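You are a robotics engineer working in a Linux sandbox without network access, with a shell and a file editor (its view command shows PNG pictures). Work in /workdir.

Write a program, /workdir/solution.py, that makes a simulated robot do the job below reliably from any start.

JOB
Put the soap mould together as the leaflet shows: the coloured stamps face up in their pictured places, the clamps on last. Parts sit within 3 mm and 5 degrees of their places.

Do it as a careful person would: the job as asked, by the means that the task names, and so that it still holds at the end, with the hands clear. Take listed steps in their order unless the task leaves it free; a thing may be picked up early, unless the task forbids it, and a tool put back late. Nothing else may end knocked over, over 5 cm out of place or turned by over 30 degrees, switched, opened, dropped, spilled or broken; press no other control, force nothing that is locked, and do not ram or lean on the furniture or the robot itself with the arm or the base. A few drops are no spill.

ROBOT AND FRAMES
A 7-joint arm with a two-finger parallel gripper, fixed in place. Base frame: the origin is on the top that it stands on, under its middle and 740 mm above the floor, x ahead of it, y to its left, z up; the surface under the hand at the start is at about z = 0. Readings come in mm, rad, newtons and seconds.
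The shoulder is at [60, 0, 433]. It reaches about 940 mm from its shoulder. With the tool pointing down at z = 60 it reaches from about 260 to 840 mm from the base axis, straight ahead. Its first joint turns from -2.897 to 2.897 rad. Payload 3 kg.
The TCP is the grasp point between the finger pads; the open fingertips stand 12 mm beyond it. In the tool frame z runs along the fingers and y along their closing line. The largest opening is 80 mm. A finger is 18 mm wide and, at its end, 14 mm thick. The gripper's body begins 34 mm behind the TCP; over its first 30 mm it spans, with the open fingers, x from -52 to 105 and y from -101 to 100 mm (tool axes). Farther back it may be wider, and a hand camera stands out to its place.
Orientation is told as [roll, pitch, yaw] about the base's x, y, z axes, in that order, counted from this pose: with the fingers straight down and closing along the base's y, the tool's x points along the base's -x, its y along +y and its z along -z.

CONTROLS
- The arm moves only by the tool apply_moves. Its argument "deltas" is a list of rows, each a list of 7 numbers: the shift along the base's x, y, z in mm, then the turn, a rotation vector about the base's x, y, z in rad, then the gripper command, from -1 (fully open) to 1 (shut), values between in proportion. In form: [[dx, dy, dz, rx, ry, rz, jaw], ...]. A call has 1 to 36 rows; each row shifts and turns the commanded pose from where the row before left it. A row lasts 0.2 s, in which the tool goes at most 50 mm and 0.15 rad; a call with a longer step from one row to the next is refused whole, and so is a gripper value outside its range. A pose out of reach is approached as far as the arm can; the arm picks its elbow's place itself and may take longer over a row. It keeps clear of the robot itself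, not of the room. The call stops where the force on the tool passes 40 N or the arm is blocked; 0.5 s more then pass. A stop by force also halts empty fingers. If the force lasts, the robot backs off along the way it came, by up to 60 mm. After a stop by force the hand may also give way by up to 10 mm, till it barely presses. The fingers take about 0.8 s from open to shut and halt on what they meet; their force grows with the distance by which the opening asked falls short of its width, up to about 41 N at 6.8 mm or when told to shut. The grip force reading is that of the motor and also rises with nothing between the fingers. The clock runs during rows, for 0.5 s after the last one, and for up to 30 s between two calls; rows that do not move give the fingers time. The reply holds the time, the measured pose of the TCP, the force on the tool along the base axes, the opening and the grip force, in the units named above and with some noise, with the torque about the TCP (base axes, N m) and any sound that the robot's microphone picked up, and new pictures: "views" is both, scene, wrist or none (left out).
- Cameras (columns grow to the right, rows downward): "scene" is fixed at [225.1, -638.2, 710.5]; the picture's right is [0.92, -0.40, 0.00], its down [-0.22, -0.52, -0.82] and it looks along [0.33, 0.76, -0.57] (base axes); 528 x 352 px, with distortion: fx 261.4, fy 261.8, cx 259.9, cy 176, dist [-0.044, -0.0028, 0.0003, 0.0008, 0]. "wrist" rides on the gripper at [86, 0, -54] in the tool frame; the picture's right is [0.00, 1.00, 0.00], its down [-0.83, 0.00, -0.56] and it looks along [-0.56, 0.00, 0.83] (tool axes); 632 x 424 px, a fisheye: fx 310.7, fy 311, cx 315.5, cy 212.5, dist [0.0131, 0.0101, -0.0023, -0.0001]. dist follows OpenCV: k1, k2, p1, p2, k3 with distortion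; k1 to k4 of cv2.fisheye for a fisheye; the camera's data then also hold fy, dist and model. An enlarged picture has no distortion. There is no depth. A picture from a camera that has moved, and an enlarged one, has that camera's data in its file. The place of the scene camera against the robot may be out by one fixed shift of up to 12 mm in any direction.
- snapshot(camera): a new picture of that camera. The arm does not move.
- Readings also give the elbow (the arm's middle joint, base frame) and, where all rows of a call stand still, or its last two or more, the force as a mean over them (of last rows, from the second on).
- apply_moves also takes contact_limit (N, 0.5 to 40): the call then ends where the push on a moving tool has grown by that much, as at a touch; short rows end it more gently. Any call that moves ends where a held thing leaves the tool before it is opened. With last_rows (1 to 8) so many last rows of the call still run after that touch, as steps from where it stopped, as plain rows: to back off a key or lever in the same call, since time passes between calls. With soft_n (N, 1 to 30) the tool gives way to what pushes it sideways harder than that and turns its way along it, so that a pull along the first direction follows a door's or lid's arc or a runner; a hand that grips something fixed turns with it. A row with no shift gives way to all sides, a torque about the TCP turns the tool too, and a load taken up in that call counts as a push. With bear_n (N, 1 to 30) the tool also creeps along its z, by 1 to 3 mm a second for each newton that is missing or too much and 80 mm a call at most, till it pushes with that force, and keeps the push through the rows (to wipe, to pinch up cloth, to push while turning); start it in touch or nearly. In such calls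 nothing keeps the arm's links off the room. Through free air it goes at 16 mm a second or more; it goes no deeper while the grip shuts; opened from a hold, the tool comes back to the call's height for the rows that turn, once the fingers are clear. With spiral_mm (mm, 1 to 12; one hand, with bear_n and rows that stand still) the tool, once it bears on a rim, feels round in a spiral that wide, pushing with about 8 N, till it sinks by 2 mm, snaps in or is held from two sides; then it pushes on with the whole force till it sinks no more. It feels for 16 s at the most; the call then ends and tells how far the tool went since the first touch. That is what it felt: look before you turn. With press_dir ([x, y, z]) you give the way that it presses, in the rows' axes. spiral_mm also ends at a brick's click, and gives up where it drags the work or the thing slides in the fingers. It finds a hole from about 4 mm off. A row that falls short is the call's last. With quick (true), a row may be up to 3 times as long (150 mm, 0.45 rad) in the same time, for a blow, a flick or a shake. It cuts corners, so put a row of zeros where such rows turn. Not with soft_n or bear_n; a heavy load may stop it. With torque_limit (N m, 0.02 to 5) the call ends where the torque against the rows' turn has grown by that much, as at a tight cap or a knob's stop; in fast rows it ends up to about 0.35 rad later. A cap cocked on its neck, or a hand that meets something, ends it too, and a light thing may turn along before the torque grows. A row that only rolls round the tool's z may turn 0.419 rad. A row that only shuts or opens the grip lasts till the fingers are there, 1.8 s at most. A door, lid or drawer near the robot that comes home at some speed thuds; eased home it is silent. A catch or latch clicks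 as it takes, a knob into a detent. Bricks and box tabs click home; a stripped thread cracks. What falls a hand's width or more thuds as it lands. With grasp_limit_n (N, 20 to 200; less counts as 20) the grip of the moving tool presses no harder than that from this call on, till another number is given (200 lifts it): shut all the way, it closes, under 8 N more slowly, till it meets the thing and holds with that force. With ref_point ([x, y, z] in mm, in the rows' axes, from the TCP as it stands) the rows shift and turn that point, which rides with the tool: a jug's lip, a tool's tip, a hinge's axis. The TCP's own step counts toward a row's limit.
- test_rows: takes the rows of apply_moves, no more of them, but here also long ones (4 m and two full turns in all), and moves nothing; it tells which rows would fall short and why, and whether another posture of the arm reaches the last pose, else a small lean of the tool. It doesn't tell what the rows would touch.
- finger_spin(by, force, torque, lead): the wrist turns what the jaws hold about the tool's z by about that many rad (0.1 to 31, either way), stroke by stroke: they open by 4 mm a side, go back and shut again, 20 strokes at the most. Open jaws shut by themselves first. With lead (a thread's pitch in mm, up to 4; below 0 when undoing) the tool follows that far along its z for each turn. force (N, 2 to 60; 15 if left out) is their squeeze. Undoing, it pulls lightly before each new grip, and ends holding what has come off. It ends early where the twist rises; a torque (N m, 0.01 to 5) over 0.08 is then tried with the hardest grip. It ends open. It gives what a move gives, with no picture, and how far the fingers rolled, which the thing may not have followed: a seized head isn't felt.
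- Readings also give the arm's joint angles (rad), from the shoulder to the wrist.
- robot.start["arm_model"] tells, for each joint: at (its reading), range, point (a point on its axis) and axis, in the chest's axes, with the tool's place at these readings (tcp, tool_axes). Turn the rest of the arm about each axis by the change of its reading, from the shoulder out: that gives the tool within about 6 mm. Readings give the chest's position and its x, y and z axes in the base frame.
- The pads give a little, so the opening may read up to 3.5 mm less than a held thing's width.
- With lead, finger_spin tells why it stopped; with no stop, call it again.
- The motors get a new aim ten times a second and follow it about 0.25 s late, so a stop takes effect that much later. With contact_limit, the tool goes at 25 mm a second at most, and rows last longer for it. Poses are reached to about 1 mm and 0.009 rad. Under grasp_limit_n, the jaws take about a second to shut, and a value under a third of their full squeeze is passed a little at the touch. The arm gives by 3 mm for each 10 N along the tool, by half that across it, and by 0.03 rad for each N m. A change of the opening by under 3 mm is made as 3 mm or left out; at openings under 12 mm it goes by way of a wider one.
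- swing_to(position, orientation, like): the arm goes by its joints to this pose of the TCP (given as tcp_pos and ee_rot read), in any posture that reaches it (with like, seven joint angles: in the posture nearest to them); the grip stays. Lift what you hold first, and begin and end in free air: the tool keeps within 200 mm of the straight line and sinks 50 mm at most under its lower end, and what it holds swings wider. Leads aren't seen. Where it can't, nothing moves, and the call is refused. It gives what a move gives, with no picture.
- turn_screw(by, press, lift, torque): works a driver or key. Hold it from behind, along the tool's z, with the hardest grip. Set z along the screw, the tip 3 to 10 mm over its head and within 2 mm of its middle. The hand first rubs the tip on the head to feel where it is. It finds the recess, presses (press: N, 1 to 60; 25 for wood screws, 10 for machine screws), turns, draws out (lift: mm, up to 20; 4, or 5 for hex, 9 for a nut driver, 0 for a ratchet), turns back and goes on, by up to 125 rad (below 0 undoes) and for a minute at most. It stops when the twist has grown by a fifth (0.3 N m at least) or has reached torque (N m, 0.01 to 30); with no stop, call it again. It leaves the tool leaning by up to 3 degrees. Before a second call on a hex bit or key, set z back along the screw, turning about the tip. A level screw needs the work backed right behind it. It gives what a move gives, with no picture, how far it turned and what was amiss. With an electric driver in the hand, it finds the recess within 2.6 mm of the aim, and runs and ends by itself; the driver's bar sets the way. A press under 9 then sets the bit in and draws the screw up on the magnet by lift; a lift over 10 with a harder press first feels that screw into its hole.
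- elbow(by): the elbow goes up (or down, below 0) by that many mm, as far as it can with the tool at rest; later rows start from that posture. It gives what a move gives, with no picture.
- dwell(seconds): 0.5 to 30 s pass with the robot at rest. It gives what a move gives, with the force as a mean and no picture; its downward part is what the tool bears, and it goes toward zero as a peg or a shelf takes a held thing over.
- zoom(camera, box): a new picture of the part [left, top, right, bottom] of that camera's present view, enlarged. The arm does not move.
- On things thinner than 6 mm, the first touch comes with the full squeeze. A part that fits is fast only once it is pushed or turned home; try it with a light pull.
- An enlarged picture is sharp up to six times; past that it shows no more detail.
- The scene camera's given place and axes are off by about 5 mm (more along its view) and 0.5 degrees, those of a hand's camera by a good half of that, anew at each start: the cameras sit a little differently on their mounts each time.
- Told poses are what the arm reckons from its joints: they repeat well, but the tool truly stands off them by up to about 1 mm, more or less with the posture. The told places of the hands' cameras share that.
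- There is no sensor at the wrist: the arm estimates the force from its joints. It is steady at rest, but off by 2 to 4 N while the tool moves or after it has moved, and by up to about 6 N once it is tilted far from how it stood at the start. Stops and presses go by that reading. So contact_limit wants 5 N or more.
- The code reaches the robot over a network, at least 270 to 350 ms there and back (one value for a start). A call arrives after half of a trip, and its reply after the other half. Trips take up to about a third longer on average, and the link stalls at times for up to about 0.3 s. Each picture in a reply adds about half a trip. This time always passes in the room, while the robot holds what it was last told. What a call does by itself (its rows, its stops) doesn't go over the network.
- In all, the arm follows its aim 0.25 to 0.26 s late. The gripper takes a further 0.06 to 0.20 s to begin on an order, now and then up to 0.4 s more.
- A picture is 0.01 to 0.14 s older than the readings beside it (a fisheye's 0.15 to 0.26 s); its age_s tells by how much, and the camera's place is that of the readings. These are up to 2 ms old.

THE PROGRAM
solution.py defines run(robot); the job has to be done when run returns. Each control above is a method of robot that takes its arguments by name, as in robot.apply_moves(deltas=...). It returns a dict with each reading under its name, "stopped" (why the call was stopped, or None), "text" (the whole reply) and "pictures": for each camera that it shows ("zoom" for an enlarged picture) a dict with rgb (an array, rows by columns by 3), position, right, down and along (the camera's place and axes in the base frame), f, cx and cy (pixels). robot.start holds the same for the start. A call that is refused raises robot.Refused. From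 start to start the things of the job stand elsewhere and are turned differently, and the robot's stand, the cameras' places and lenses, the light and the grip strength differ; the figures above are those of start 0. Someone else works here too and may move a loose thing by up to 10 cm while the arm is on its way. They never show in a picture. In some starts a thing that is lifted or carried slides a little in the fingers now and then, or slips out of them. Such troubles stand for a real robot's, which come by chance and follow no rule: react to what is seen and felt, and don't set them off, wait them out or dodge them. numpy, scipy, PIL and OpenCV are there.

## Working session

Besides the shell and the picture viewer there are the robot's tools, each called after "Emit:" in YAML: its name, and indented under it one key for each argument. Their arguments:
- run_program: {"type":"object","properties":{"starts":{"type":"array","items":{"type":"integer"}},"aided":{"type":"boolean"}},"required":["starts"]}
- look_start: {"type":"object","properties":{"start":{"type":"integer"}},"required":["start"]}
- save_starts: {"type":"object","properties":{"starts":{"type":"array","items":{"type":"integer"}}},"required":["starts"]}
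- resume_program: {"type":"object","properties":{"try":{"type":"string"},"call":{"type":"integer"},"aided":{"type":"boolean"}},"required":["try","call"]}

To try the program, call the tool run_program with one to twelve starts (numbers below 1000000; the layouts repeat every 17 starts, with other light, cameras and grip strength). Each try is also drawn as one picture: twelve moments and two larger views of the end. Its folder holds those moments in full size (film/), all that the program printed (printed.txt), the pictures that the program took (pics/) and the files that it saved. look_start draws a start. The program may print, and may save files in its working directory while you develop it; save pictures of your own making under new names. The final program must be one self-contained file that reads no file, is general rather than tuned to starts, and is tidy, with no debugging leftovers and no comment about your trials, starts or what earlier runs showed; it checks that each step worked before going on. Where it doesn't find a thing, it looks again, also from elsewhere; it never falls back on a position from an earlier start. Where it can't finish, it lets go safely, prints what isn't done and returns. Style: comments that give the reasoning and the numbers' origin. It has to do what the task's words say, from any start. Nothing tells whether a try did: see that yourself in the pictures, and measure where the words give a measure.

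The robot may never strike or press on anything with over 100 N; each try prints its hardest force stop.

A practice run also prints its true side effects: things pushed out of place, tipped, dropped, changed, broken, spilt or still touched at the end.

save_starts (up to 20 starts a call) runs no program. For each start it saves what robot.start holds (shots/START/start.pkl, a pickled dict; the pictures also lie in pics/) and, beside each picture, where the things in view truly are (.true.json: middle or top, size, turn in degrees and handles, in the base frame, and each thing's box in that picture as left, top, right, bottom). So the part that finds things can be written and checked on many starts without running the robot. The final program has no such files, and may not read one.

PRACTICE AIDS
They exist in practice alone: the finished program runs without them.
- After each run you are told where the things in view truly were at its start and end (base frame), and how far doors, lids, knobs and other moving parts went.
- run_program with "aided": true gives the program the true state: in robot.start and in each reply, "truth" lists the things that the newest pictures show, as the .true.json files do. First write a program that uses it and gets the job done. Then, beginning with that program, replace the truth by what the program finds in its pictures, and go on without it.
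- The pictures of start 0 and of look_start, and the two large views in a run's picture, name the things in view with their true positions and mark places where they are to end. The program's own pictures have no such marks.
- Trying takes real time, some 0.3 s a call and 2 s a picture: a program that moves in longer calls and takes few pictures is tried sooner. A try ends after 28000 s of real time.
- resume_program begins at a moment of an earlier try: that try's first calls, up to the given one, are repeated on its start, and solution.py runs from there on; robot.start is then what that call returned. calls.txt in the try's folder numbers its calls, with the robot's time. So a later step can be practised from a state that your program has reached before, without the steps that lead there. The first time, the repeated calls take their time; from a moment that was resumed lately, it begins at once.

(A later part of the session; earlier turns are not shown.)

```bash
cd /workdir; F='true-est\|near \|width\|  held\|locate\|refused'; grep -v "$F" runs/055_start1030/log.txt | sed -n '/^long divider t=/,$p' | head -62 | cut -c1-150
```

```text
long divider t=1398
[d105]  inspect 0.72 [353.1 441.3  29.6] up [-0.  0.  1.] [   0.2   -0.2    0.4    0.3   -0.2 -180. ]
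  plan 3.3 seat [-10.   0.  15.] lean 0 bite 20
  INJECT long divider [353.3 125.7 160.5]
!! long divider: the long divider slipped out
[d107][d108][d109]  inspect 0.73 [337.9 114.2  59.1] up [0.3 0.9 0.4] [ 0.   0.4  0.2  0.1 -0.1  0.1]
  plan 19.2 aside [23.  13.7  0. ] lean 23 bite 3.2
[m58]  try (0.8, 0, 0) above 20.6/inf beside 0.8 [20.6 -0.2 -0.6  0.1  0.   0.2] None [1.8, 1.3, 2.5]
[m59]  try (0.8, 0, 0) above 7.0/10.2 beside 0.2 [ 7.  -0.4  0.1 -0.2  0.1 -0.2] None [2.0, 1.6, 3.2]
[m60]  try (0.8, 0, 0) above 1.3/4.5 beside 0.4 [ 1.2 -0.3  0.1 -0.2  0.1 -0.3] None [0.5, 1.4, 1.9]
[d115]  inspect 0.64 [352.9 440.7  92.3] up [-1. -0. -0.] [ -0.2  -0.5  -0.6  -0.    0.8 179.8]
  plan 7.9 aside [-3.   0.  17.9] lean 60 bite 20
[m62]  try (0.8, 0, 0) above 53.1/inf beside 1.0 [ 0.7 -0.5 53.1 -0.3 -0.  -0.2] None [-1.9, -2.7, 1.1]
[m63]  try (0.8, 0, 0) above 40.9/42.2 beside 1.1 [ 0.5  0.3 39.8  0.1 -0.7 -0.4] None [-1.1, -2.4, 1.5]
[m64]  try (0.8, 0, 0) above 6.3/10.0 beside 1.0 [ 0.9 -0.1  5.7  0.2 -0.4  0. ] None [-2.1, -1.4, 2.5]
[d122][m65]  sight long divider 0.93 0.8 
[d123]  sight side 0.74 0.6 
  sight side 0.71 0.9 
  sight end 0.62 0.7 
  sight end 0.75 1.1 
  sight long divider 0.82 0.6 
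short divider t=1620
[d124]  inspect 0.77 [ 406.4 -181.8   28.3] up [ 0. -0.  1.] [ 0.6 -0.2 -3.3 -4.2  0.9 -1.2]
  plan 1.9 seat [21.   0.  16.4] lean 10 bite 20
[m69]  try (0.8, 0, 0) above 53.2/inf beside 0.6 [-0.3  0.2 53.  -0.2 -0.2  0.3] None [-0.9, -1.5, 1.7]
[m70]  try (0.8, 0, 0) above 38.4/42.2 beside 1.3 [-1.1 -0.4 38.3  0.2 -0.1 -0.3] None [-2.1, -1.2, 1.1]
[m71]  try (0.8, 0, 0) above 16.0/19.2 beside 1.1 [-1.2 -0.4 15.6  0.2 -0.3 -0.1] None [0.1, -1.9, 0.4]
[m72]  try (0.8, 0, 0) above 6.3/10.0 beside 0.8 [-0.6  0.   6.  -0.1  0.2 -0.1] None [-2.6, -1.7, 1.3]
[d131][m73]  sight short divider 0.93 0.5 
short divider t=1698
[d132]  inspect 0.80 [ 448.6 -181.9   28.3] up [-0.  0.  1.] [   0.4   -0.2   -0.7    0.     0.  -179.9]
  plan 1.9 seat [-21.    0.   16.4] lean 10 bite 20
  INJECT short divider [357.1  90.4 158. ]
!! short divider: the short divider slipped out
[d134][d135]  inspect 0.69 [439.4 112.6  38.4] up [ 0.5  0.9 -0. ] [  -1.5   -0.6   -0.1    0.6   -6.7 -179.4]
  plan 15.3 aside [ 3.  13.7  0. ] lean 2 bite 3.2
[m75]  try (0.8, 0, 0) above 20.2/inf beside 0.6 [20.2 -0.1 -0.4  0.1 -0.   0.1] None [1.3, 1.0, 0.7]
[m76]  try (0.8, 0, 0) above 6.7/10.2 beside 0.2 [ 6.7  0.2 -0.1  0.1 -0.1  0.1] None [2.7, 0.9, 1.7]
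[m77]  try (0.8, 0, 0) above 0.6/4.5 beside 0.4 [ 0.6 -0.1 -0.   0.1 -0.1  0.1] None [2.3, 0.8, 2.6]
[d141]!! short divider: the short divider is not where it was
[d142][d143]  inspect 0.60 [ 400.5 -182.3   84. ] up [ 1.  -0.1  0. ] [ 0.4 -0.5  0.3 -0.1  0.1  0. ]
  plan 6.5 aside [ 3.   0.  17.9] lean 60 bite 20
[m79]  try (0.8, 0, 0) above 53.0/inf beside 1.2 [-0.7  0.8 52.7  0.1  0.2 -0. ] None [-0.9, -1.7, 2.2]
[m80]  try (0.8, 0, 0) above 39.1/42.2 beside 1.0 [-0.4  1.  38.8 -0.3  0.2 -0.1] None [-1.1, -1.6, 0.7]
[m81]  try (0.8, 0, 0) above 22.6/19.2 beside 0.9 [-1.   0.  22.2 -0.1 -0.3 -0.1] stop [0.0, -2.2, 2.4]
[m82]  try (1.3, 0, 0) above 55.3/inf beside 0.8 [ 0.8 -0.4 54.3  0.1  0.8  0.2] None [-1.5, -0.3, 1.8]
[m83]  try (1.3, 0, 0) above 38.6/42.2 beside 1.0 [ 1.  -0.4 38.   0.4  0.5  0.1] None [-2.5, 2.1, 0.7]
[m84]  try (1.3, 0, 0) above 23.3/19.2 beside 0.5 [ 0.1 -0.1 21.5 -0.3  1.3  0. ] stop [-1.5, -1.3, 1.4]
[m85]  try (1.3, 1.5, 0) above 55.1/inf beside 0.8 [-0.1 -0.  54.1 -0.3  0.8 -0.3] None [-2.2, -1.1, 2.3]
[m86]  try (1.3, 1.5, 0) above 38.6/42.2 beside 0.9 [ 0.8  0.1 38.5 -0.   0.1 -0.3] None [-0.4, -1.1, 1.3]
[m87]  try (1.3, 1.5, 0) above 22.1/19.2 beside 2.3 [ 1.9  0.4 21.8 -0.1  0.2 -0.6] stop [0.0, -0.5, 0.6]
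[m88]  try (1.3, -1.5, 0) above 54.8/inf beside 1.6 [-0.7  0.7 53.8  0.1  0.7 -0.4] None [0.1, -1.0, 1.6]
[m89]  try (1.3, -1.5, 0) above 39.3/42.2 beside 2.3 [-1.6  0.6 38.7 -0.3  0.5 -0.7] None [-1.4, -2.0, 2.2]
[m90]  try (1.3, -1.5, 0) above 23.0/19.2 beside 1.3 [-0.6  0.2 22.7  0.1  0.2 -0.7] stop [-0.7, -0.8, 1.8]
[m91]  try (1.3, 0, 1.3) above 53.0/inf beside 1.3 [ 0.4  0.5 52.7 -0.3 -0.2 -0.6] None [-1.1, -1.1, 2.2]
[m92]  try (1.3, 0, 1.3) above 37.8/42.2 beside 1.9 [-0.3  1.1 37.8 -0.2  0.  -0.6] None [-0.9, -0.1, 0.6]
[m93]  try (1.3, 0, 1.3) above 23.1/19.2 beside 0.9 [-0.8  0.3 22.8 -0.3  0.2  0.1] stop [-1.0, -1.3, 4.8]
[m94]  try (1.3, 0, -1.3) above 53.2/inf beside 1.3 [ 0.5 -0.8 52.8  0.1 -0.3 -0.3] None [-1.9, -1.1, 0.6]
[m95]  try (1.3, 0, -1.3) above 39.5/42.2 beside 1.0 [ 0.6 -0.5 38.9  0.6 -0.4 -0.2] None [-0.1, 3.1, 2.5]
[m96]  try (1.3, 0, -1.3) above 23.9/19.2 beside 1.0 [ 0.8 -0.3 23.4  0.4 -0.4  0. ] stop [-1.7, 4.6, 2.1]
!! short divider: the short divider does not go in
[m98]  try (0.8, 0, 0) above 53.5/inf beside 0.9 [-0.1  0.6 53.2  0.1 -0.2 -0.2] None [-0.5, -0.6, 2.5]
```

```bash
cd /workdir && wc -l src/* && cat final.py build.sh
```

```text
    19 src/00_head.py
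   221 src/10_geometry.py
   176 src/15_parts.py
   339 src/20_vision.py
   158 src/25_search.py
   243 src/27_room.py
   147 src/30_arm.py
   346 src/40_plan.py
   145 src/50_work.py
   690 src/60_parts.py
    10 src/90_job.py
    38 src/95_debug.py
  2532 total
# builds solution.py from src/ without the debugging lines
import glob,re
text=''.join(open(f).read() for f in sorted(glob.glob('/workdir/src/*.py')) if '95_' not in f)
text=text.replace("NOTE(self.robot.snapshot(camera='wrist'))","self.robot.snapshot(camera='wrist')")
lines=[l for l in text.split('\n') if not re.match(r'\s*(LOG|DUMP|SAVE|TRUE|NOTE)\(|\s*VERBOSE|\s*place.part or LOG',l)]
text=re.sub(r'\n{4,}','\n\n\n','\n'.join(lines))
text=re.sub(r'([^\n])\n{1,2}(# -{20,} )',r'\1\n\n\n\2',text).rstrip()+'\n'
assert not re.search(r'\b(LOG|DUMP|SAVE|TRUE|NOTE|VERBOSE|TW)\b',text)
open('/workdir/solution.py','w').write(text)
#!/bin/sh
# concatenates the sources; an optional argument replaces the job module (for experiments)
cd /workdir
if [ -n "$1" ]; then cat $(ls src/*.py | grep -v 90_) "$1" > solution.py; else cat src/*.py > solution.py; fi
```

```bash
cd /workdir && cat src/60_parts.py
```

```text
# ---------------------------------------------------------------- finding, taking and seating parts

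# The tries at a rim: mm of circling, and mm aside along and across the part in case the pictures mislead.
# Circles of 1.3 mm find a groove from 2 mm off; wider ones press too hard on its walls.
TRIES = ((.8, 0, 0), (1.3, 0, 0), (1.3, 1.5, 0), (1.3, -1.5, 0), (1.3, 0, 1.3), (1.3, 0, -1.3))
PECK = 7.5             # mm under a rim at which a picture tells whether a part has passed it
SEATED = .55           # a seated part shows about 0.8 of its edges, an empty seat under 0.4 of them
TRUE_SEAT = 2.8        # mm that a seated part's corners may seem to be off; the job allows 3
ATTEMPTS = 16          # at one place; a part that lies badly needs up to four, and every slip one more
UPRIGHT = [np.eye(3)]
ON_END = [turn(1, -math.pi / 2), turn(1, math.pi / 2)]


def astray(part, target):
    """How far the part's furthest corner is from where it belongs."""
    corners = part.shape.corners()
    return np.linalg.norm(apply(part.pose, corners) - apply(target.pose, corners), axis=1).max()


def ways_up(part):
    """The six level ways that a part may lie, the most like its present one first."""
    return sorted((turn(0, flip) @ way for way in WAYS_UP for flip in (0, math.pi)), key=lambda way: -way[2] @ part.pose[2, :3])


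class Assembler(Hand):
    def __init__(self, robot):
        super().__init__(robot)
        self.base = Thing('base', np.eye(4))
        self.steps = leaflet_steps(self.base)
        self.places = [place for step in self.steps for place in step]
        self.misses = 0                  # how often in a row a part was looked for in vain

    # ------------------------------------------------------------ finding

    def survey(self):
        """Looks over the table from two rings of poses, 400 mm up, and learns how the camera sits."""
        arm, room, views = self.arm, self.room, []
        room.things = []
        self.check(arm.move(shifted(arm.aim, [0, 0, max(0, 400 - arm.aim[2, 3])]), step=40))
        for radius, pitch, bearings in ((360, 38, (85, 50, 17, -17, -50, -85)), (530, 16, (-60, -25, 10, 45, 78))):
            for bearing in bearings:
                tool = tool_pose(from_polar(radius, bearing * DEG, 400), bearing * DEG, pitch * DEG)
                self.travel(tool, arm.model.solve(tool))
                views.append(self.look())
        self.camera.table = table_colour(views)
        room.find_table(views)
        room.scan(views, SHOULDER, 1050, FAMILIES[:2])
        if not room.all('base'):
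            self.search('base')
        base = self.base
        base.pose = room.all('base')[0].pose
        corners = apply(base.pose, base.shape.corners())
        close = [self.look_at(apply(base.pose, .7 * base.shape.corners()), 290, [twist]) for twist in (-90, 0, 90, 180)]
        room.things = room.without(*room.all('base'))
        agreed = calibrate(base, close + [sketch.view for sketch in best_sketches(corners, room.sketch(views), 3)], room.things)
        LOG(f'cal {agreed:.2f}', base.pose[:3, 3], TW(np.eye(4), self.camera.offset))
        if agreed < .5:
            raise Trouble('the views of the base disagree')
        room.things = [base]
        DUMP('survey', self, *views, *close)
        room.scan(views + close, SHOULDER, 1050)
        self.clues = [(kind, None, rest.pose[:3, 3]) for kind in REST_OF for rest in room.all(REST_OF[kind])]
        LOG('  lacks', [colour or kinds[0] for kinds, colour in FAMILIES if room.lacks(kinds, colour)])

    def examine(self, points, height, slant=0):
        """Looks at the points from two sides, and brings the room up to date round them.  Returns the views.

        The first look is from straight above, unless a slant (mm) is asked.  After a miss, the looks are from elsewhere.
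        """
        views, tall = [], max(0, np.ptp(points[:, 2]) - 80)      # what stands tall shows best from beside
        for twist, aside in ((0, max(slant, 50 * (self.misses > 0))), (90, 70)):
            twist += 37 * self.misses
            with contextlib.suppress(Trouble):
                views.append(self.look_at(points, height, (twist, twist - 180), aside + tall))
        if views:
            DUMP('examine', self, *views)
            for thing in self.room.review(views):
                LOG('  gone', thing.name, thing.pose[:3, 3])
                self.forget(thing)
            self.room.scan(views, points.mean(0), 430, focus=90)
        return views

    def look_round(self, spot):
        self.examine(np.array([[x, y, 0] for x in (-90, 90) for y in (-90, 90)]) + [*spot[:2], 10], 270)

    def follow_clues(self):
        """Looks for what was lost from sight even before it is needed, since the hand has to keep off it."""
        clues, self.clues = self.clues, []
        for kind, colour, spot in clues:
            if self.room.lacks([kind], colour):
                self.look_round(spot)

    def search(self, kind, colour=None):
        """Looks for such a thing at its rest, and then all over the table, beginning where one was last seen."""
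        room = self.room
        first = [thing.pose[:3, 3] for thing in room.forgotten if (thing.kind, thing.colour) == (kind, colour)][-1:]
        first += [rest.pose[:3, 3] for rest in room.all(REST_OF.get(kind))]
        spots = [from_polar(radius, bearing * DEG, 0) for radius, step in ((260, 55), (490, 31), (720, 22))
                 for bearing in range(-110, 111, step)]
        spots.sort(key=lambda spot: np.linalg.norm(spot - (first or [SHOULDER])[0]))
        for spot in first + [spot for spot in spots if inside(room.outline, spot) > 40]:
            self.look_round(spot)
            if room.loose(kind, colour):
                return
        self.misses += 1
        raise Trouble(f'no {colour or kind} is to be seen')

    def inspect(self, part):
        """Finds the part anew from close by, and returns it as it then appears."""
        room = self.room
        self.forget(part)
        on_edge = part.kind == 'stamp' and abs(part.pose[2, 2]) < .6          # from above it then shows next to nothing
        views = self.examine(apply(part.pose, part.shape.corners(12)), 220, 70 * on_edge)
        seen = min(room.loose(part.kind, part.colour), default=None,
                   key=lambda thing: np.linalg.norm(thing.pose[:3, 3] - part.pose[:3, 3]))
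        if not seen or np.linalg.norm(seen.pose[:3, 3] - part.pose[:3, 3]) > 40:
            self.misses += 1
            raise Trouble(f'the {part.name} is not where it was')
        self.misses = 0
        seen.pose = shifted(seen.pose, [0, 0, max(0, seen.shape.size.min() / 2 - seen.pose[2, 3])])
        if seen.kind == 'stamp':
            # On edge, its motif cannot be read; it is then taken to be turned as before.
            seen.pose = max((seen.pose @ pose(rotation=half) for half in HALF_TURNS),
                            key=lambda frame: np.trace(frame[:3, :3].T @ part.pose[:3, :3]))
            if abs(seen.pose[2, 2]) > .6:
                close = self.enlarge(views[-1], apply(seen.pose, seen.shape.corners()))
                refine(seen, views + [close], room.without(seen), (2, 1))
                turn_to_motif(seen, close)
        LOG(f'  inspect {seen.score:.2f}', seen.pose[:3, 3], 'up', seen.pose[2, :3], TW(part.pose, seen.pose))
        TRUE(self, seen)
        return seen

    # ------------------------------------------------------------ taking

    def borrow(self, part, targets_for):
        """Takes up a part before its turn, if it can be brought to one of its targets.  Returns the plan, or None."""
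        plan = self.planner.plan(part, targets_for(part))
        if plan:
            part = self.inspect(part)
            plan = self.planner.plan(part, targets_for(part))
        if plan:
            LOG('  borrow', part.name, f'{plan.cost:.1f}', plan.grip.tool[:3, 3], plan.target.pose[:3, 3], *plan.target.stroke)
            self.pick(plan)
        return plan

    def sweep(self, thing, shifts):
        """Pushes a thing by one of the (cost, shift), with a plank for a blade: that reaches under the robot's plate.

        Returns whether there was room to do so.
        """
        planks = [part for kind in ('end', 'clamp', 'side') for part in self.room.loose(kind) if abs(part.pose[2, 2]) > .98]
        plans = (self.borrow(plank, lambda blade: self.planner.strokes(blade, thing, shifts)) for plank in planks)
        target = next((plan.target for plan in plans if plan), None)
        if not target:
            return False
        self.bring(target)
        way, entry = self.way, target.pose @ inverse(self.held.local)
        start, end = (shifted(entry, shift) for shift in target.stroke)
        # The hand leaves by the way that it came, from wherever it may be stopped.
        for stop, back in ((entry, []), (start, [entry]), (end, [start, entry])):
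            self.way = Way([entry] * 2 + back + way.poses[1:], way.joints)
            stopped = self.arm.move(stop, step=5, contact_limit=PUSH)
            LOG('  stroke', self.arm.pose[:3, 3], self.arm.reply['ft_force'], stopped)
            self.check(stopped)
        push = target.stroke[1] - target.stroke[0]
        thing.pose = shifted(thing.pose, push - BLADE_GAP * unit(push))
        self.put_away()
        return True

    def shove(self, thing, shifts):
        """Pushes a thing by one of the (cost, shift) with the shut fingers.  Returns whether there was room to do so."""
        arm = self.arm
        way, end = self.planner.shove(thing, shifts) or (None, None)
        if way:
            start = way.poses[0]
            LOG('  shove', thing.name, start[:3, 3], end[:3, 3], start[:3, 2])
            self.travel(way.poses[-1], way.joints)
            arm.set_opening(0)
            self.descend(way)
            self.check(arm.move(start, step=3, contact_limit=TOUCH))
            arm.move(end, step=5, contact_limit=PUSH)
            push = arm.pose[:3, 3] - start[:3, 3]
            LOG('  pushed', push, arm.reply['ft_force'], arm.reply['stopped'])
            thing.pose = shifted(thing.pose, (push - BLADE_GAP * unit(push)) * [1, 1, 0])
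            arm.move(start, step=5, contact_limit=PUSH)
        return bool(way)

    def clear_round(self, thing):
        """Moves away the nearest loose part that can be moved."""
        parts = [part for part in self.room.without(thing) if part.kind in RIMS and not part.carrier
                 and part.shape.size[1] > THIN and part.hull.gap(thing.hull, 200) < 200]
        for part in sorted(parts, key=lambda part: part.hull.gap(thing.hull, 200)):
            plan = self.borrow(part, lambda part: self.planner.free_spots(part, [ways_up(part)[0]], thing.pose[:3, 3]))
            if plan:
                return self.put(plan.target)
        raise Trouble(f'the {thing.name} cannot be reached')

    def unblock(self, part):
        """Makes room for the hand round a part that it cannot take where it lies."""
        planner, stamp, shifts = self.planner, part.kind == 'stamp', []
        now, away = planner.openness(part, np.zeros(3)), planner.resting_places(part, ways_up(part)[:1])
        # A plank goes straight only along its own axes, and it is enough if one of its ends comes free.
        for shift in planner.slides(part, (30, 60, 90, 130, 180, 230), 10 if stamp else 90):
            freed = not stamp and self.leading_on(part, [Target(shifted(part.pose, shift))], away)
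            gain = planner.openness(part, shift) - now + 15 * bool(freed)
            if gain > 10:
                shifts.append((np.linalg.norm(shift) / 60 - gain / 8, shift))
        lying = lowest(part.hull) < 3 and highest(part.hull) < 60
        if not lying or not (stamp and self.sweep(part, shifts) or self.shove(part, shifts)):
            self.clear_round(part)

    def make_room(self):
        """Slides the base out if the mould would meet the robot's plate, by less than the 50 mm that count as out of place."""
        def gap(shift):
            return min(SHAPES[place.kind].hull.at(shifted(base.pose @ place.seats[0], shift)).gap(UNDER_PLATE) for place in self.places)

        base, home = self.base, self.base.pose
        for _ in range(5):
            if gap(np.zeros(3)) > 3:
                return
            with self.attempt('making room'):
                self.put_away()
                self.follow_clues()
                shifts = [(-gap(shift) / 3, shift) for shift in self.planner.slides(base, range(10, 41, 10), 90)
                          if gap(shift) > 5 and np.linalg.norm(base.pose[:3, 3] + shift - home[:3, 3]) < 42]
                if not self.sweep(base, shifts):
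                    self.clear_round(base)
            self.find_base()

    def pick(self, plan):
        arm, part, grip = self.arm, plan.part, plan.grip
        arm.opening = plan.opening
        self.travel(plan.fetch.poses[-1], plan.fetch.joints)
        self.descend(plan.fetch)
        before, view = part.pose, self.look()
        DUMP('near', self, view)
        # From straight above, a wide search may take one edge for another; so it is the last resort.
        for reaches in ((1.6, 1), (5, 2.5, 1.2)):
            score = refine(part, [view], self.room.without(part), reaches)
            LOG(f'  near {score:.2f}', TW(before, part.pose))
            if score > SURE:
                break
            part.pose = before
        else:
            raise Trouble(f'the {part.name} is not under the hand')
        tool = part.pose @ grip.tool
        tool[2, 3] += max(0, .6 - lowest(finger_boxes(arm.opening).at(tool)))
        self.settle_on(shifted(tool, [0, 0, min(grip.bite + 8, arm.aim[2, 3] - tool[2, 3])]))
        stopped = arm.move(tool, step=3, contact_limit=TOUCH + 3)
        if stopped and arm.pose[2, 3] - tool[2, 3] > 2:
            raise Trouble(f'the fingers met something on the way to the {part.name}: {stopped}')
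        self.grasp(plan)

    def grasp(self, plan):
        arm, part, grip = self.arm, plan.part, plan.grip
        arm.set_opening(0)
        LOG('  width', arm.width)
        # The pads give, so the opening reads up to 3.5 mm under the part's width.
        if not -min(3.6, grip.width / 2) < arm.width - grip.width < 1.5:
            arm.set_opening(plan.opening)
            raise Trouble(f'the fingers missed the {part.name}')
        self.held, self.grip, self.held_at = part, grip, arm.pose[:3, 3]
        part.ride(arm)

    # ------------------------------------------------------------ measuring

    def measure_held(self, view, doubt=False):
        """Finds the part in the fingers, where it may have slid or turned between the pads.

        Only its edges count, since its colour is lost in the hand's shadow.
        """
        held, others = self.held, self.room.without(self.held)
        across = abs(held.local[1, :3]) > .7

        def trial(shift, sink, pivot, reach):
            thing = Thing(held.kind, self.arm.pose @ pose((shift, 0, sink), turn(1, pivot * DEG)) @ held.local, held.colour)
< truncated lines 279-395 >
...rims[0] + HOVER))
        lies_under(np.inf, doubt=sway > TRIES[0][0])
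        if np.linalg.norm(twist_between(self.grip.tool, inverse(part.local))[3:]) > 7 * DEG:
            raise Trouble(f'the {part.name} has turned in the fingers')
        self.settle_on(tool(place.rims[0] + 4))
        for rim in place.rims:
            end = max(rim - PECK, place.drop)
            if not arm.move(tool(rim + 1.5), step=2.5, contact_limit=TOUCH):
                self.feel_down(tool(end, along, across), sway, part.shape.size[0] / 2)
            self.check()
            if not lies_under(max((rim + end) / 2, 1.8)):
                break
        else:
            if end == place.drop:
                return True
            arm.move(tool(place.drop), step=2.5, contact_limit=TOUCH)
            self.check()
            if lies_under(place.drop + 4):
                return True
        self.check(arm.move(shifted(arm.aim, [0, 0, max(2, tool(place.rims[0] + 3)[2, 3] - arm.aim[2, 3])]), step=8))
        return False

    def let_go(self):
        part = self.held
        part.ride(None)
        self.held, part.free = None, True
        self.arm.set_opening(self.grip.width + 2 * ROOM_TO_LEAVE)

    def put(self, target):
        """Brings the held part to the target and opens the fingers there."""
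        part = self.held
        self.bring(target)
        if target.place:
            target.place.tried = target
            if not any(self.insert(target, *manner) for manner in TRIES):
                target.place.tried = None
                raise Trouble(f'the {part.name} does not go in')
        else:
            self.lower(target.pose @ inverse(part.local))
        self.let_go()
        part.pose = pose([*part.pose[:2, 3], target.pose[2, 3]], target.pose[:3, :3])

    def seat(self, target):
        """Puts the held part into its place in the mould, and makes sure that it sits there."""
        part, place = self.held, target.place
        self.put(target)
        self.check(self.arm.move(shifted(self.arm.aim, [0, 0, self.way.poses[1][2, 3] - self.arm.aim[2, 3]]), step=9))
        view = self.look()
        DUMP('confirm', self, view)
        self.measure(self.base, view, (4, 2, 1))
        score, seen = self.sighting(target, [view])
        if score > SEATED and astray(seen, target) < TRUE_SEAT:
            self.room.things = self.room.without(part)
            self.count_in(seen, target)
        self.withdraw()
        if not place.part:
            raise Trouble(f'the {place.name} does not sit in its place')

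    def first_handy(self, targets):
        """One of the targets to which the held part can be brought."""
        return next((target for target in self.room.random.permutation(targets) if self.way_to(target)), None)

    def regrip(self, spot, place):
        """Stands the held divider on the table and takes it anew, as suits the place, without letting it fall over.

        That also levels it, and tells how deep it is in the fingers, which pictures of so thin a thing hardly do.
        """
        part, arm = self.held, self.arm
        self.put(spot)
        plan = self.planner.plan(part, targets_in(place), closing=self.grip.tool[:3, 1])
        if not plan:
            self.grasp(Plan(part, self.grip, arm.opening, spot, self.way, 0))
            raise Trouble(f'the {part.name} cannot be taken better')
        tool = part.pose @ plan.grip.tool
        # The hand rights itself early on its way along the divider, so that it clears the divider's top.
        arm.move(pose(.7 * arm.aim[:3, 3] + .3 * tool[:3, 3], tool[:3, :3]), tool, step=4, contact_limit=TOUCH)
        self.way = plan.fetch
        self.grasp(plan)
        return plan

    # ------------------------------------------------------------ checking

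    def sighting(self, target, views):
        """How well the views show a part at the target, and that part.  A plank may also lean or hang there."""
        place = target.place
        hull = SHAPES[place.kind].hull.at(target.pose)
        foot = pose([*target.pose[:2, 3], lowest(hull)], target.pose[:3, :3])
        others = self.room.without(place.part, *self.room.parts_in(hull))

        def trial(lean, lift, sigma):
            frame = shifted(foot @ pose(rotation=turn(0, lean * DEG)) @ inverse(foot) @ target.pose, [0, 0, lift])
            part = Thing(place.kind, frame, place.colour, free=True)
            return agreement(part, fit([part], views, [Unknown(part, 'local', sigma)], others, (2, 1))), part

        best = trial(0, 0, [.4, .4, .4, .012, .003, .004])         # the sigmas of a part within its play
        if place.kind == 'stamp':
            # An empty pocket has much the same edges as a stamp, but not its colour.
            best = best[0] * min(1, 2 * own_colour(best[1], views, boxes_of(others))), best[1]
        elif best[0] < .8:
            for lean, lift in ((4, 0), (-4, 0), (8, 0), (-8, 0), (0, 4), (0, 8), (0, 12), (0, 16)):
                score, part = trial(lean, lift, [.5, 1, 1.5, .03, .015, .004])
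                if score - .08 > best[0] and part.pose[2, 3] > target.pose[2, 3] - 1:
                    best = score - .08, part
        LOG(f'  sight {place.name} {best[0]:.2f} {astray(best[1], target):.1f}', TW(target.pose, best[1].pose) if astray(best[1], target) > 2 else '')
        return best

    def count_in(self, part, target):
        part.ride(self.base)
        self.room.things = self.room.without(part) + [part]
        target.place.part, target.place.tried = part, target

    def audit(self):
        """Looks into the mould.  What leans or hangs is righted, and what is not there counts as missing."""
        base, room, views, askew = self.base, self.room, [], []
        # From two opposite corners the height of every plank shows.  The hand can turn to one such pair at least.
        corner = (math.degrees(yaw_of(base.pose) - polar(base.pose[:3, 3])[1]) + 135) % 90 - 90
        for twist in (corner, corner + 180):
            views.append(self.look_at(apply(base.pose, .75 * base.shape.corners() + [0, 0, 20]), 240, [twist], 80))
            if not self.locate(base, views[-1]):
                self.find_base()
                raise Trouble('the base is not where it was')
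        DUMP('audit', self, *views)
        mould = [base] + [place.part for place in self.places if place.part]
        fit(mould, views, [Unknown(view, 'error', [.7, .7, .7, .002, .002, .002]) for view in views], room.without(*mould), (2, 1))
        # Between the dividers the stamps lie in deep shade, and nothing can move them any more.
        walled = any(place.part for place in self.places if place.kind == 'long divider')
        for place in [place for place in self.places if place.tried and not (walled and place.kind == 'stamp')]:
            target = place.tried
            score, part = self.sighting(target, views)
            # It takes more to doubt a part that was seen in its place before.
            if score < (LEAST_EDGES if place.part else SURE):
                if place.part:
                    self.forget(place.part)
                place.part = place.tried = None
                continue
            room.things = room.without(place.part, *room.parts_in(part.hull)) + [part]
            place.part = None
            if astray(part, target) < TRUE_SEAT:
                self.count_in(part, target)
            else:
                askew.append((part, target))
        for part, target in askew:
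            self.right(part, target)

    def right(self, part, target):
        """Takes hold of a part that is askew in its place, and eases it home without lifting it."""
        place = target.place
        place.nudges += 1
        plan = place.nudges <= 3 and self.planner.plan(part, [target])
        if not plan:
            # It is then taken out and put in afresh, unless later parts are built on it.
            if not any(later.part for later in self.places[self.places.index(place):] if later.kind != place.kind):
                place.tried = None
            return
        LOG('  right', part.name, plan.grip.tool[:3, 3], plan.grip.bite)
        self.pick(plan)
        self.arm.move(target.pose @ inverse(part.local), step=2, contact_limit=TOUCH + 3)
        self.check()
        self.let_go()
        self.withdraw()

    # ------------------------------------------------------------ one place

    def choose(self, place, refused):
        """Finds a loose part for the place from close by; of two, one that has fallen on the mould, or else the handier."""
        if not self.room.loose(place.kind, place.colour):
            self.search(place.kind, place.colour)
        parts = self.room.loose(place.kind, place.colour)
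        mould = boxes_of(thing for thing in self.room.things if self.base in (thing, thing.carrier))
        parts = [part for part in parts if part.hull.gap(mould) < 3] or parts
        if len(parts) > 1:
            plans = [self.planner.plan(part, targets_in(place), refused) for part in parts]
            parts = [parts[np.argmin([plan.cost if plan else np.inf for plan in plans])]]
        return self.inspect(parts[0])

    def leading_on(self, part, spots, targets, refused=(), dearest=np.inf):
        """Those spots from which the part could be taken on to one of the targets, by a grip that costs less than the dearest."""
        frame, good = part.pose, []
        for spot in spots:
            part.pose = spot.pose
            onward = self.planner.plan(part, targets, refused)
            if onward and onward.grip.cost < dearest:
                spot.cost = onward.cost
                good.append(spot)
        part.pose = frame
        return good

    def plan_for(self, part, place, refused):
        """A plan that seats the part, or else brings it to where a better grip can be had; or None."""
        planner = self.planner
        plan = planner.plan(part, targets_in(place), refused)
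        if plan and (plan.grip.cost < 2 or place.eased):
            return plan
        upright = self.leading_on(part, planner.free_spots(part, UPRIGHT), targets_in(place), refused, plan.grip.cost - 1 if plan else np.inf)
        # No one grip brings a plank from its flat side to its edge: it is first stood on its end.
        # Where the hand has no room to lean for that, the plank is carried into the open as it lies.
        return (planner.plan(part, upright, refused) or plan
                or planner.plan(part, self.leading_on(part, planner.resting_places(part, ON_END), upright, refused), refused)
                or planner.plan(part, planner.resting_places(part, ways_up(part)[:1]), refused))

    def advance(self, place, refused):
        """Seats a part in the place, or else moves one to where it can be taken better."""
        self.withdraw()
        if self.held and self.grip.width < THIN:
            spot = self.first_handy(self.planner.free_spots(self.held, UPRIGHT))
            if spot:
                return self.seat(self.regrip(spot, place).target)
        self.put_away()
        if place.tried:
            # A part may be in the place after all; the search by colour would miss wood on wood.
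            return self.audit()
        self.follow_clues()
        part = self.choose(place, refused)
        target = min(targets_in(place), key=lambda target: astray(part, target))
        if astray(part, target) < TRUE_SEAT:
            return self.count_in(part, target)
        plan = self.plan_for(part, place, refused)
        if not plan:
            return self.unblock(part)
        LOG(f'  plan {plan.cost:.1f}', 'seat' if plan.target.place is place else 'aside', plan.grip.tool[:3, 3], f'lean {np.degrees(np.arccos(-(part.pose @ plan.grip.tool)[2, 2])):.0f} bite', plan.grip.bite)
        refused.append(plan.grip)
        self.pick(plan)
        if plan.target.place is place:
            self.seat(plan.target)
        elif plan.grip.width < THIN and not plan.target.place:
            self.seat(self.regrip(plan.target, place).target)
        else:
            self.put(plan.target)
            refused.clear()
            place.eased = plan.target.pose[2, 2] > .5

    def put_away(self):
        """Frees the hand: what it holds is put where it will stay, as nearly as can be the way up it is."""
        self.withdraw()
        if self.held:
            targets = (self.first_handy(self.planner.resting_places(self.held, [way])) for way in ways_up(self.held))
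            target = next(filter(None, targets), None)
            if not target:
                raise Trouble(f'there is nowhere to put the {self.held.name}')
            self.put(target)
            self.withdraw()
        self.arm.set_opening(FULL_OPENING)

    def release(self):
        """Ends with the hand empty and clear of everything."""
        for _ in range(3):
            with self.attempt('freeing the hand'):
                return self.put_away()
        # What cannot be put away is set down where it is.
        arm = self.arm
        if self.held:
            arm.move(shifted(arm.aim, [0, 0, -lowest(self.body().at(arm.pose))]), step=2.5, contact_limit=TOUCH)
            self.let_go()
        arm.move(shifted(arm.aim, [0, 0, max(0, TRAVEL_Z - arm.aim[2, 3])]), step=9, contact_limit=2 * TOUCH)

    @contextlib.contextmanager
    def attempt(self, what):
        """Reports a step that fails, so that it can be tried again.  A picture that shows nothing of use leaves a fit without data."""
        try:
            yield
        except (Trouble, self.robot.Refused, ValueError, IndexError) as trouble:
            LOG(__import__('traceback').format_exc()) if isinstance(trouble, (ValueError, IndexError)) and not isinstance(trouble, self.robot.Refused) else 0
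            print(f'{what}: {trouble}')

    def fill(self, place):
        refused = []
        for _ in range(ATTEMPTS):
            if not place.part:
                with self.attempt(place.name):
                    self.advance(place, refused)
        return place.part

    def prepare(self):
        for _ in range(3):
            with self.attempt('survey'):
                self.survey()
                self.make_room()
                return True
        return False

    def work_through(self, due):
        """Fills the places, then looks the whole mould over and does again what is amiss.  Returns whether all is well."""
        for _ in range(4):
            for place in due:
                place.part or LOG(place.name, f"t={self.arm.reply['t']:.0f}")
                if not self.fill(place):
                    return False
            with self.attempt('looking the mould over'):
                self.audit()
                if all(place.part for place in due):
                    return True
        return False

    def assemble(self):
        """Follows the leaflet, step by step.  Returns whether the mould is together."""
        return self.prepare() and all(self.work_through(self.places[:self.places.index(step[-1]) + 1]) for step in self.steps)
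```

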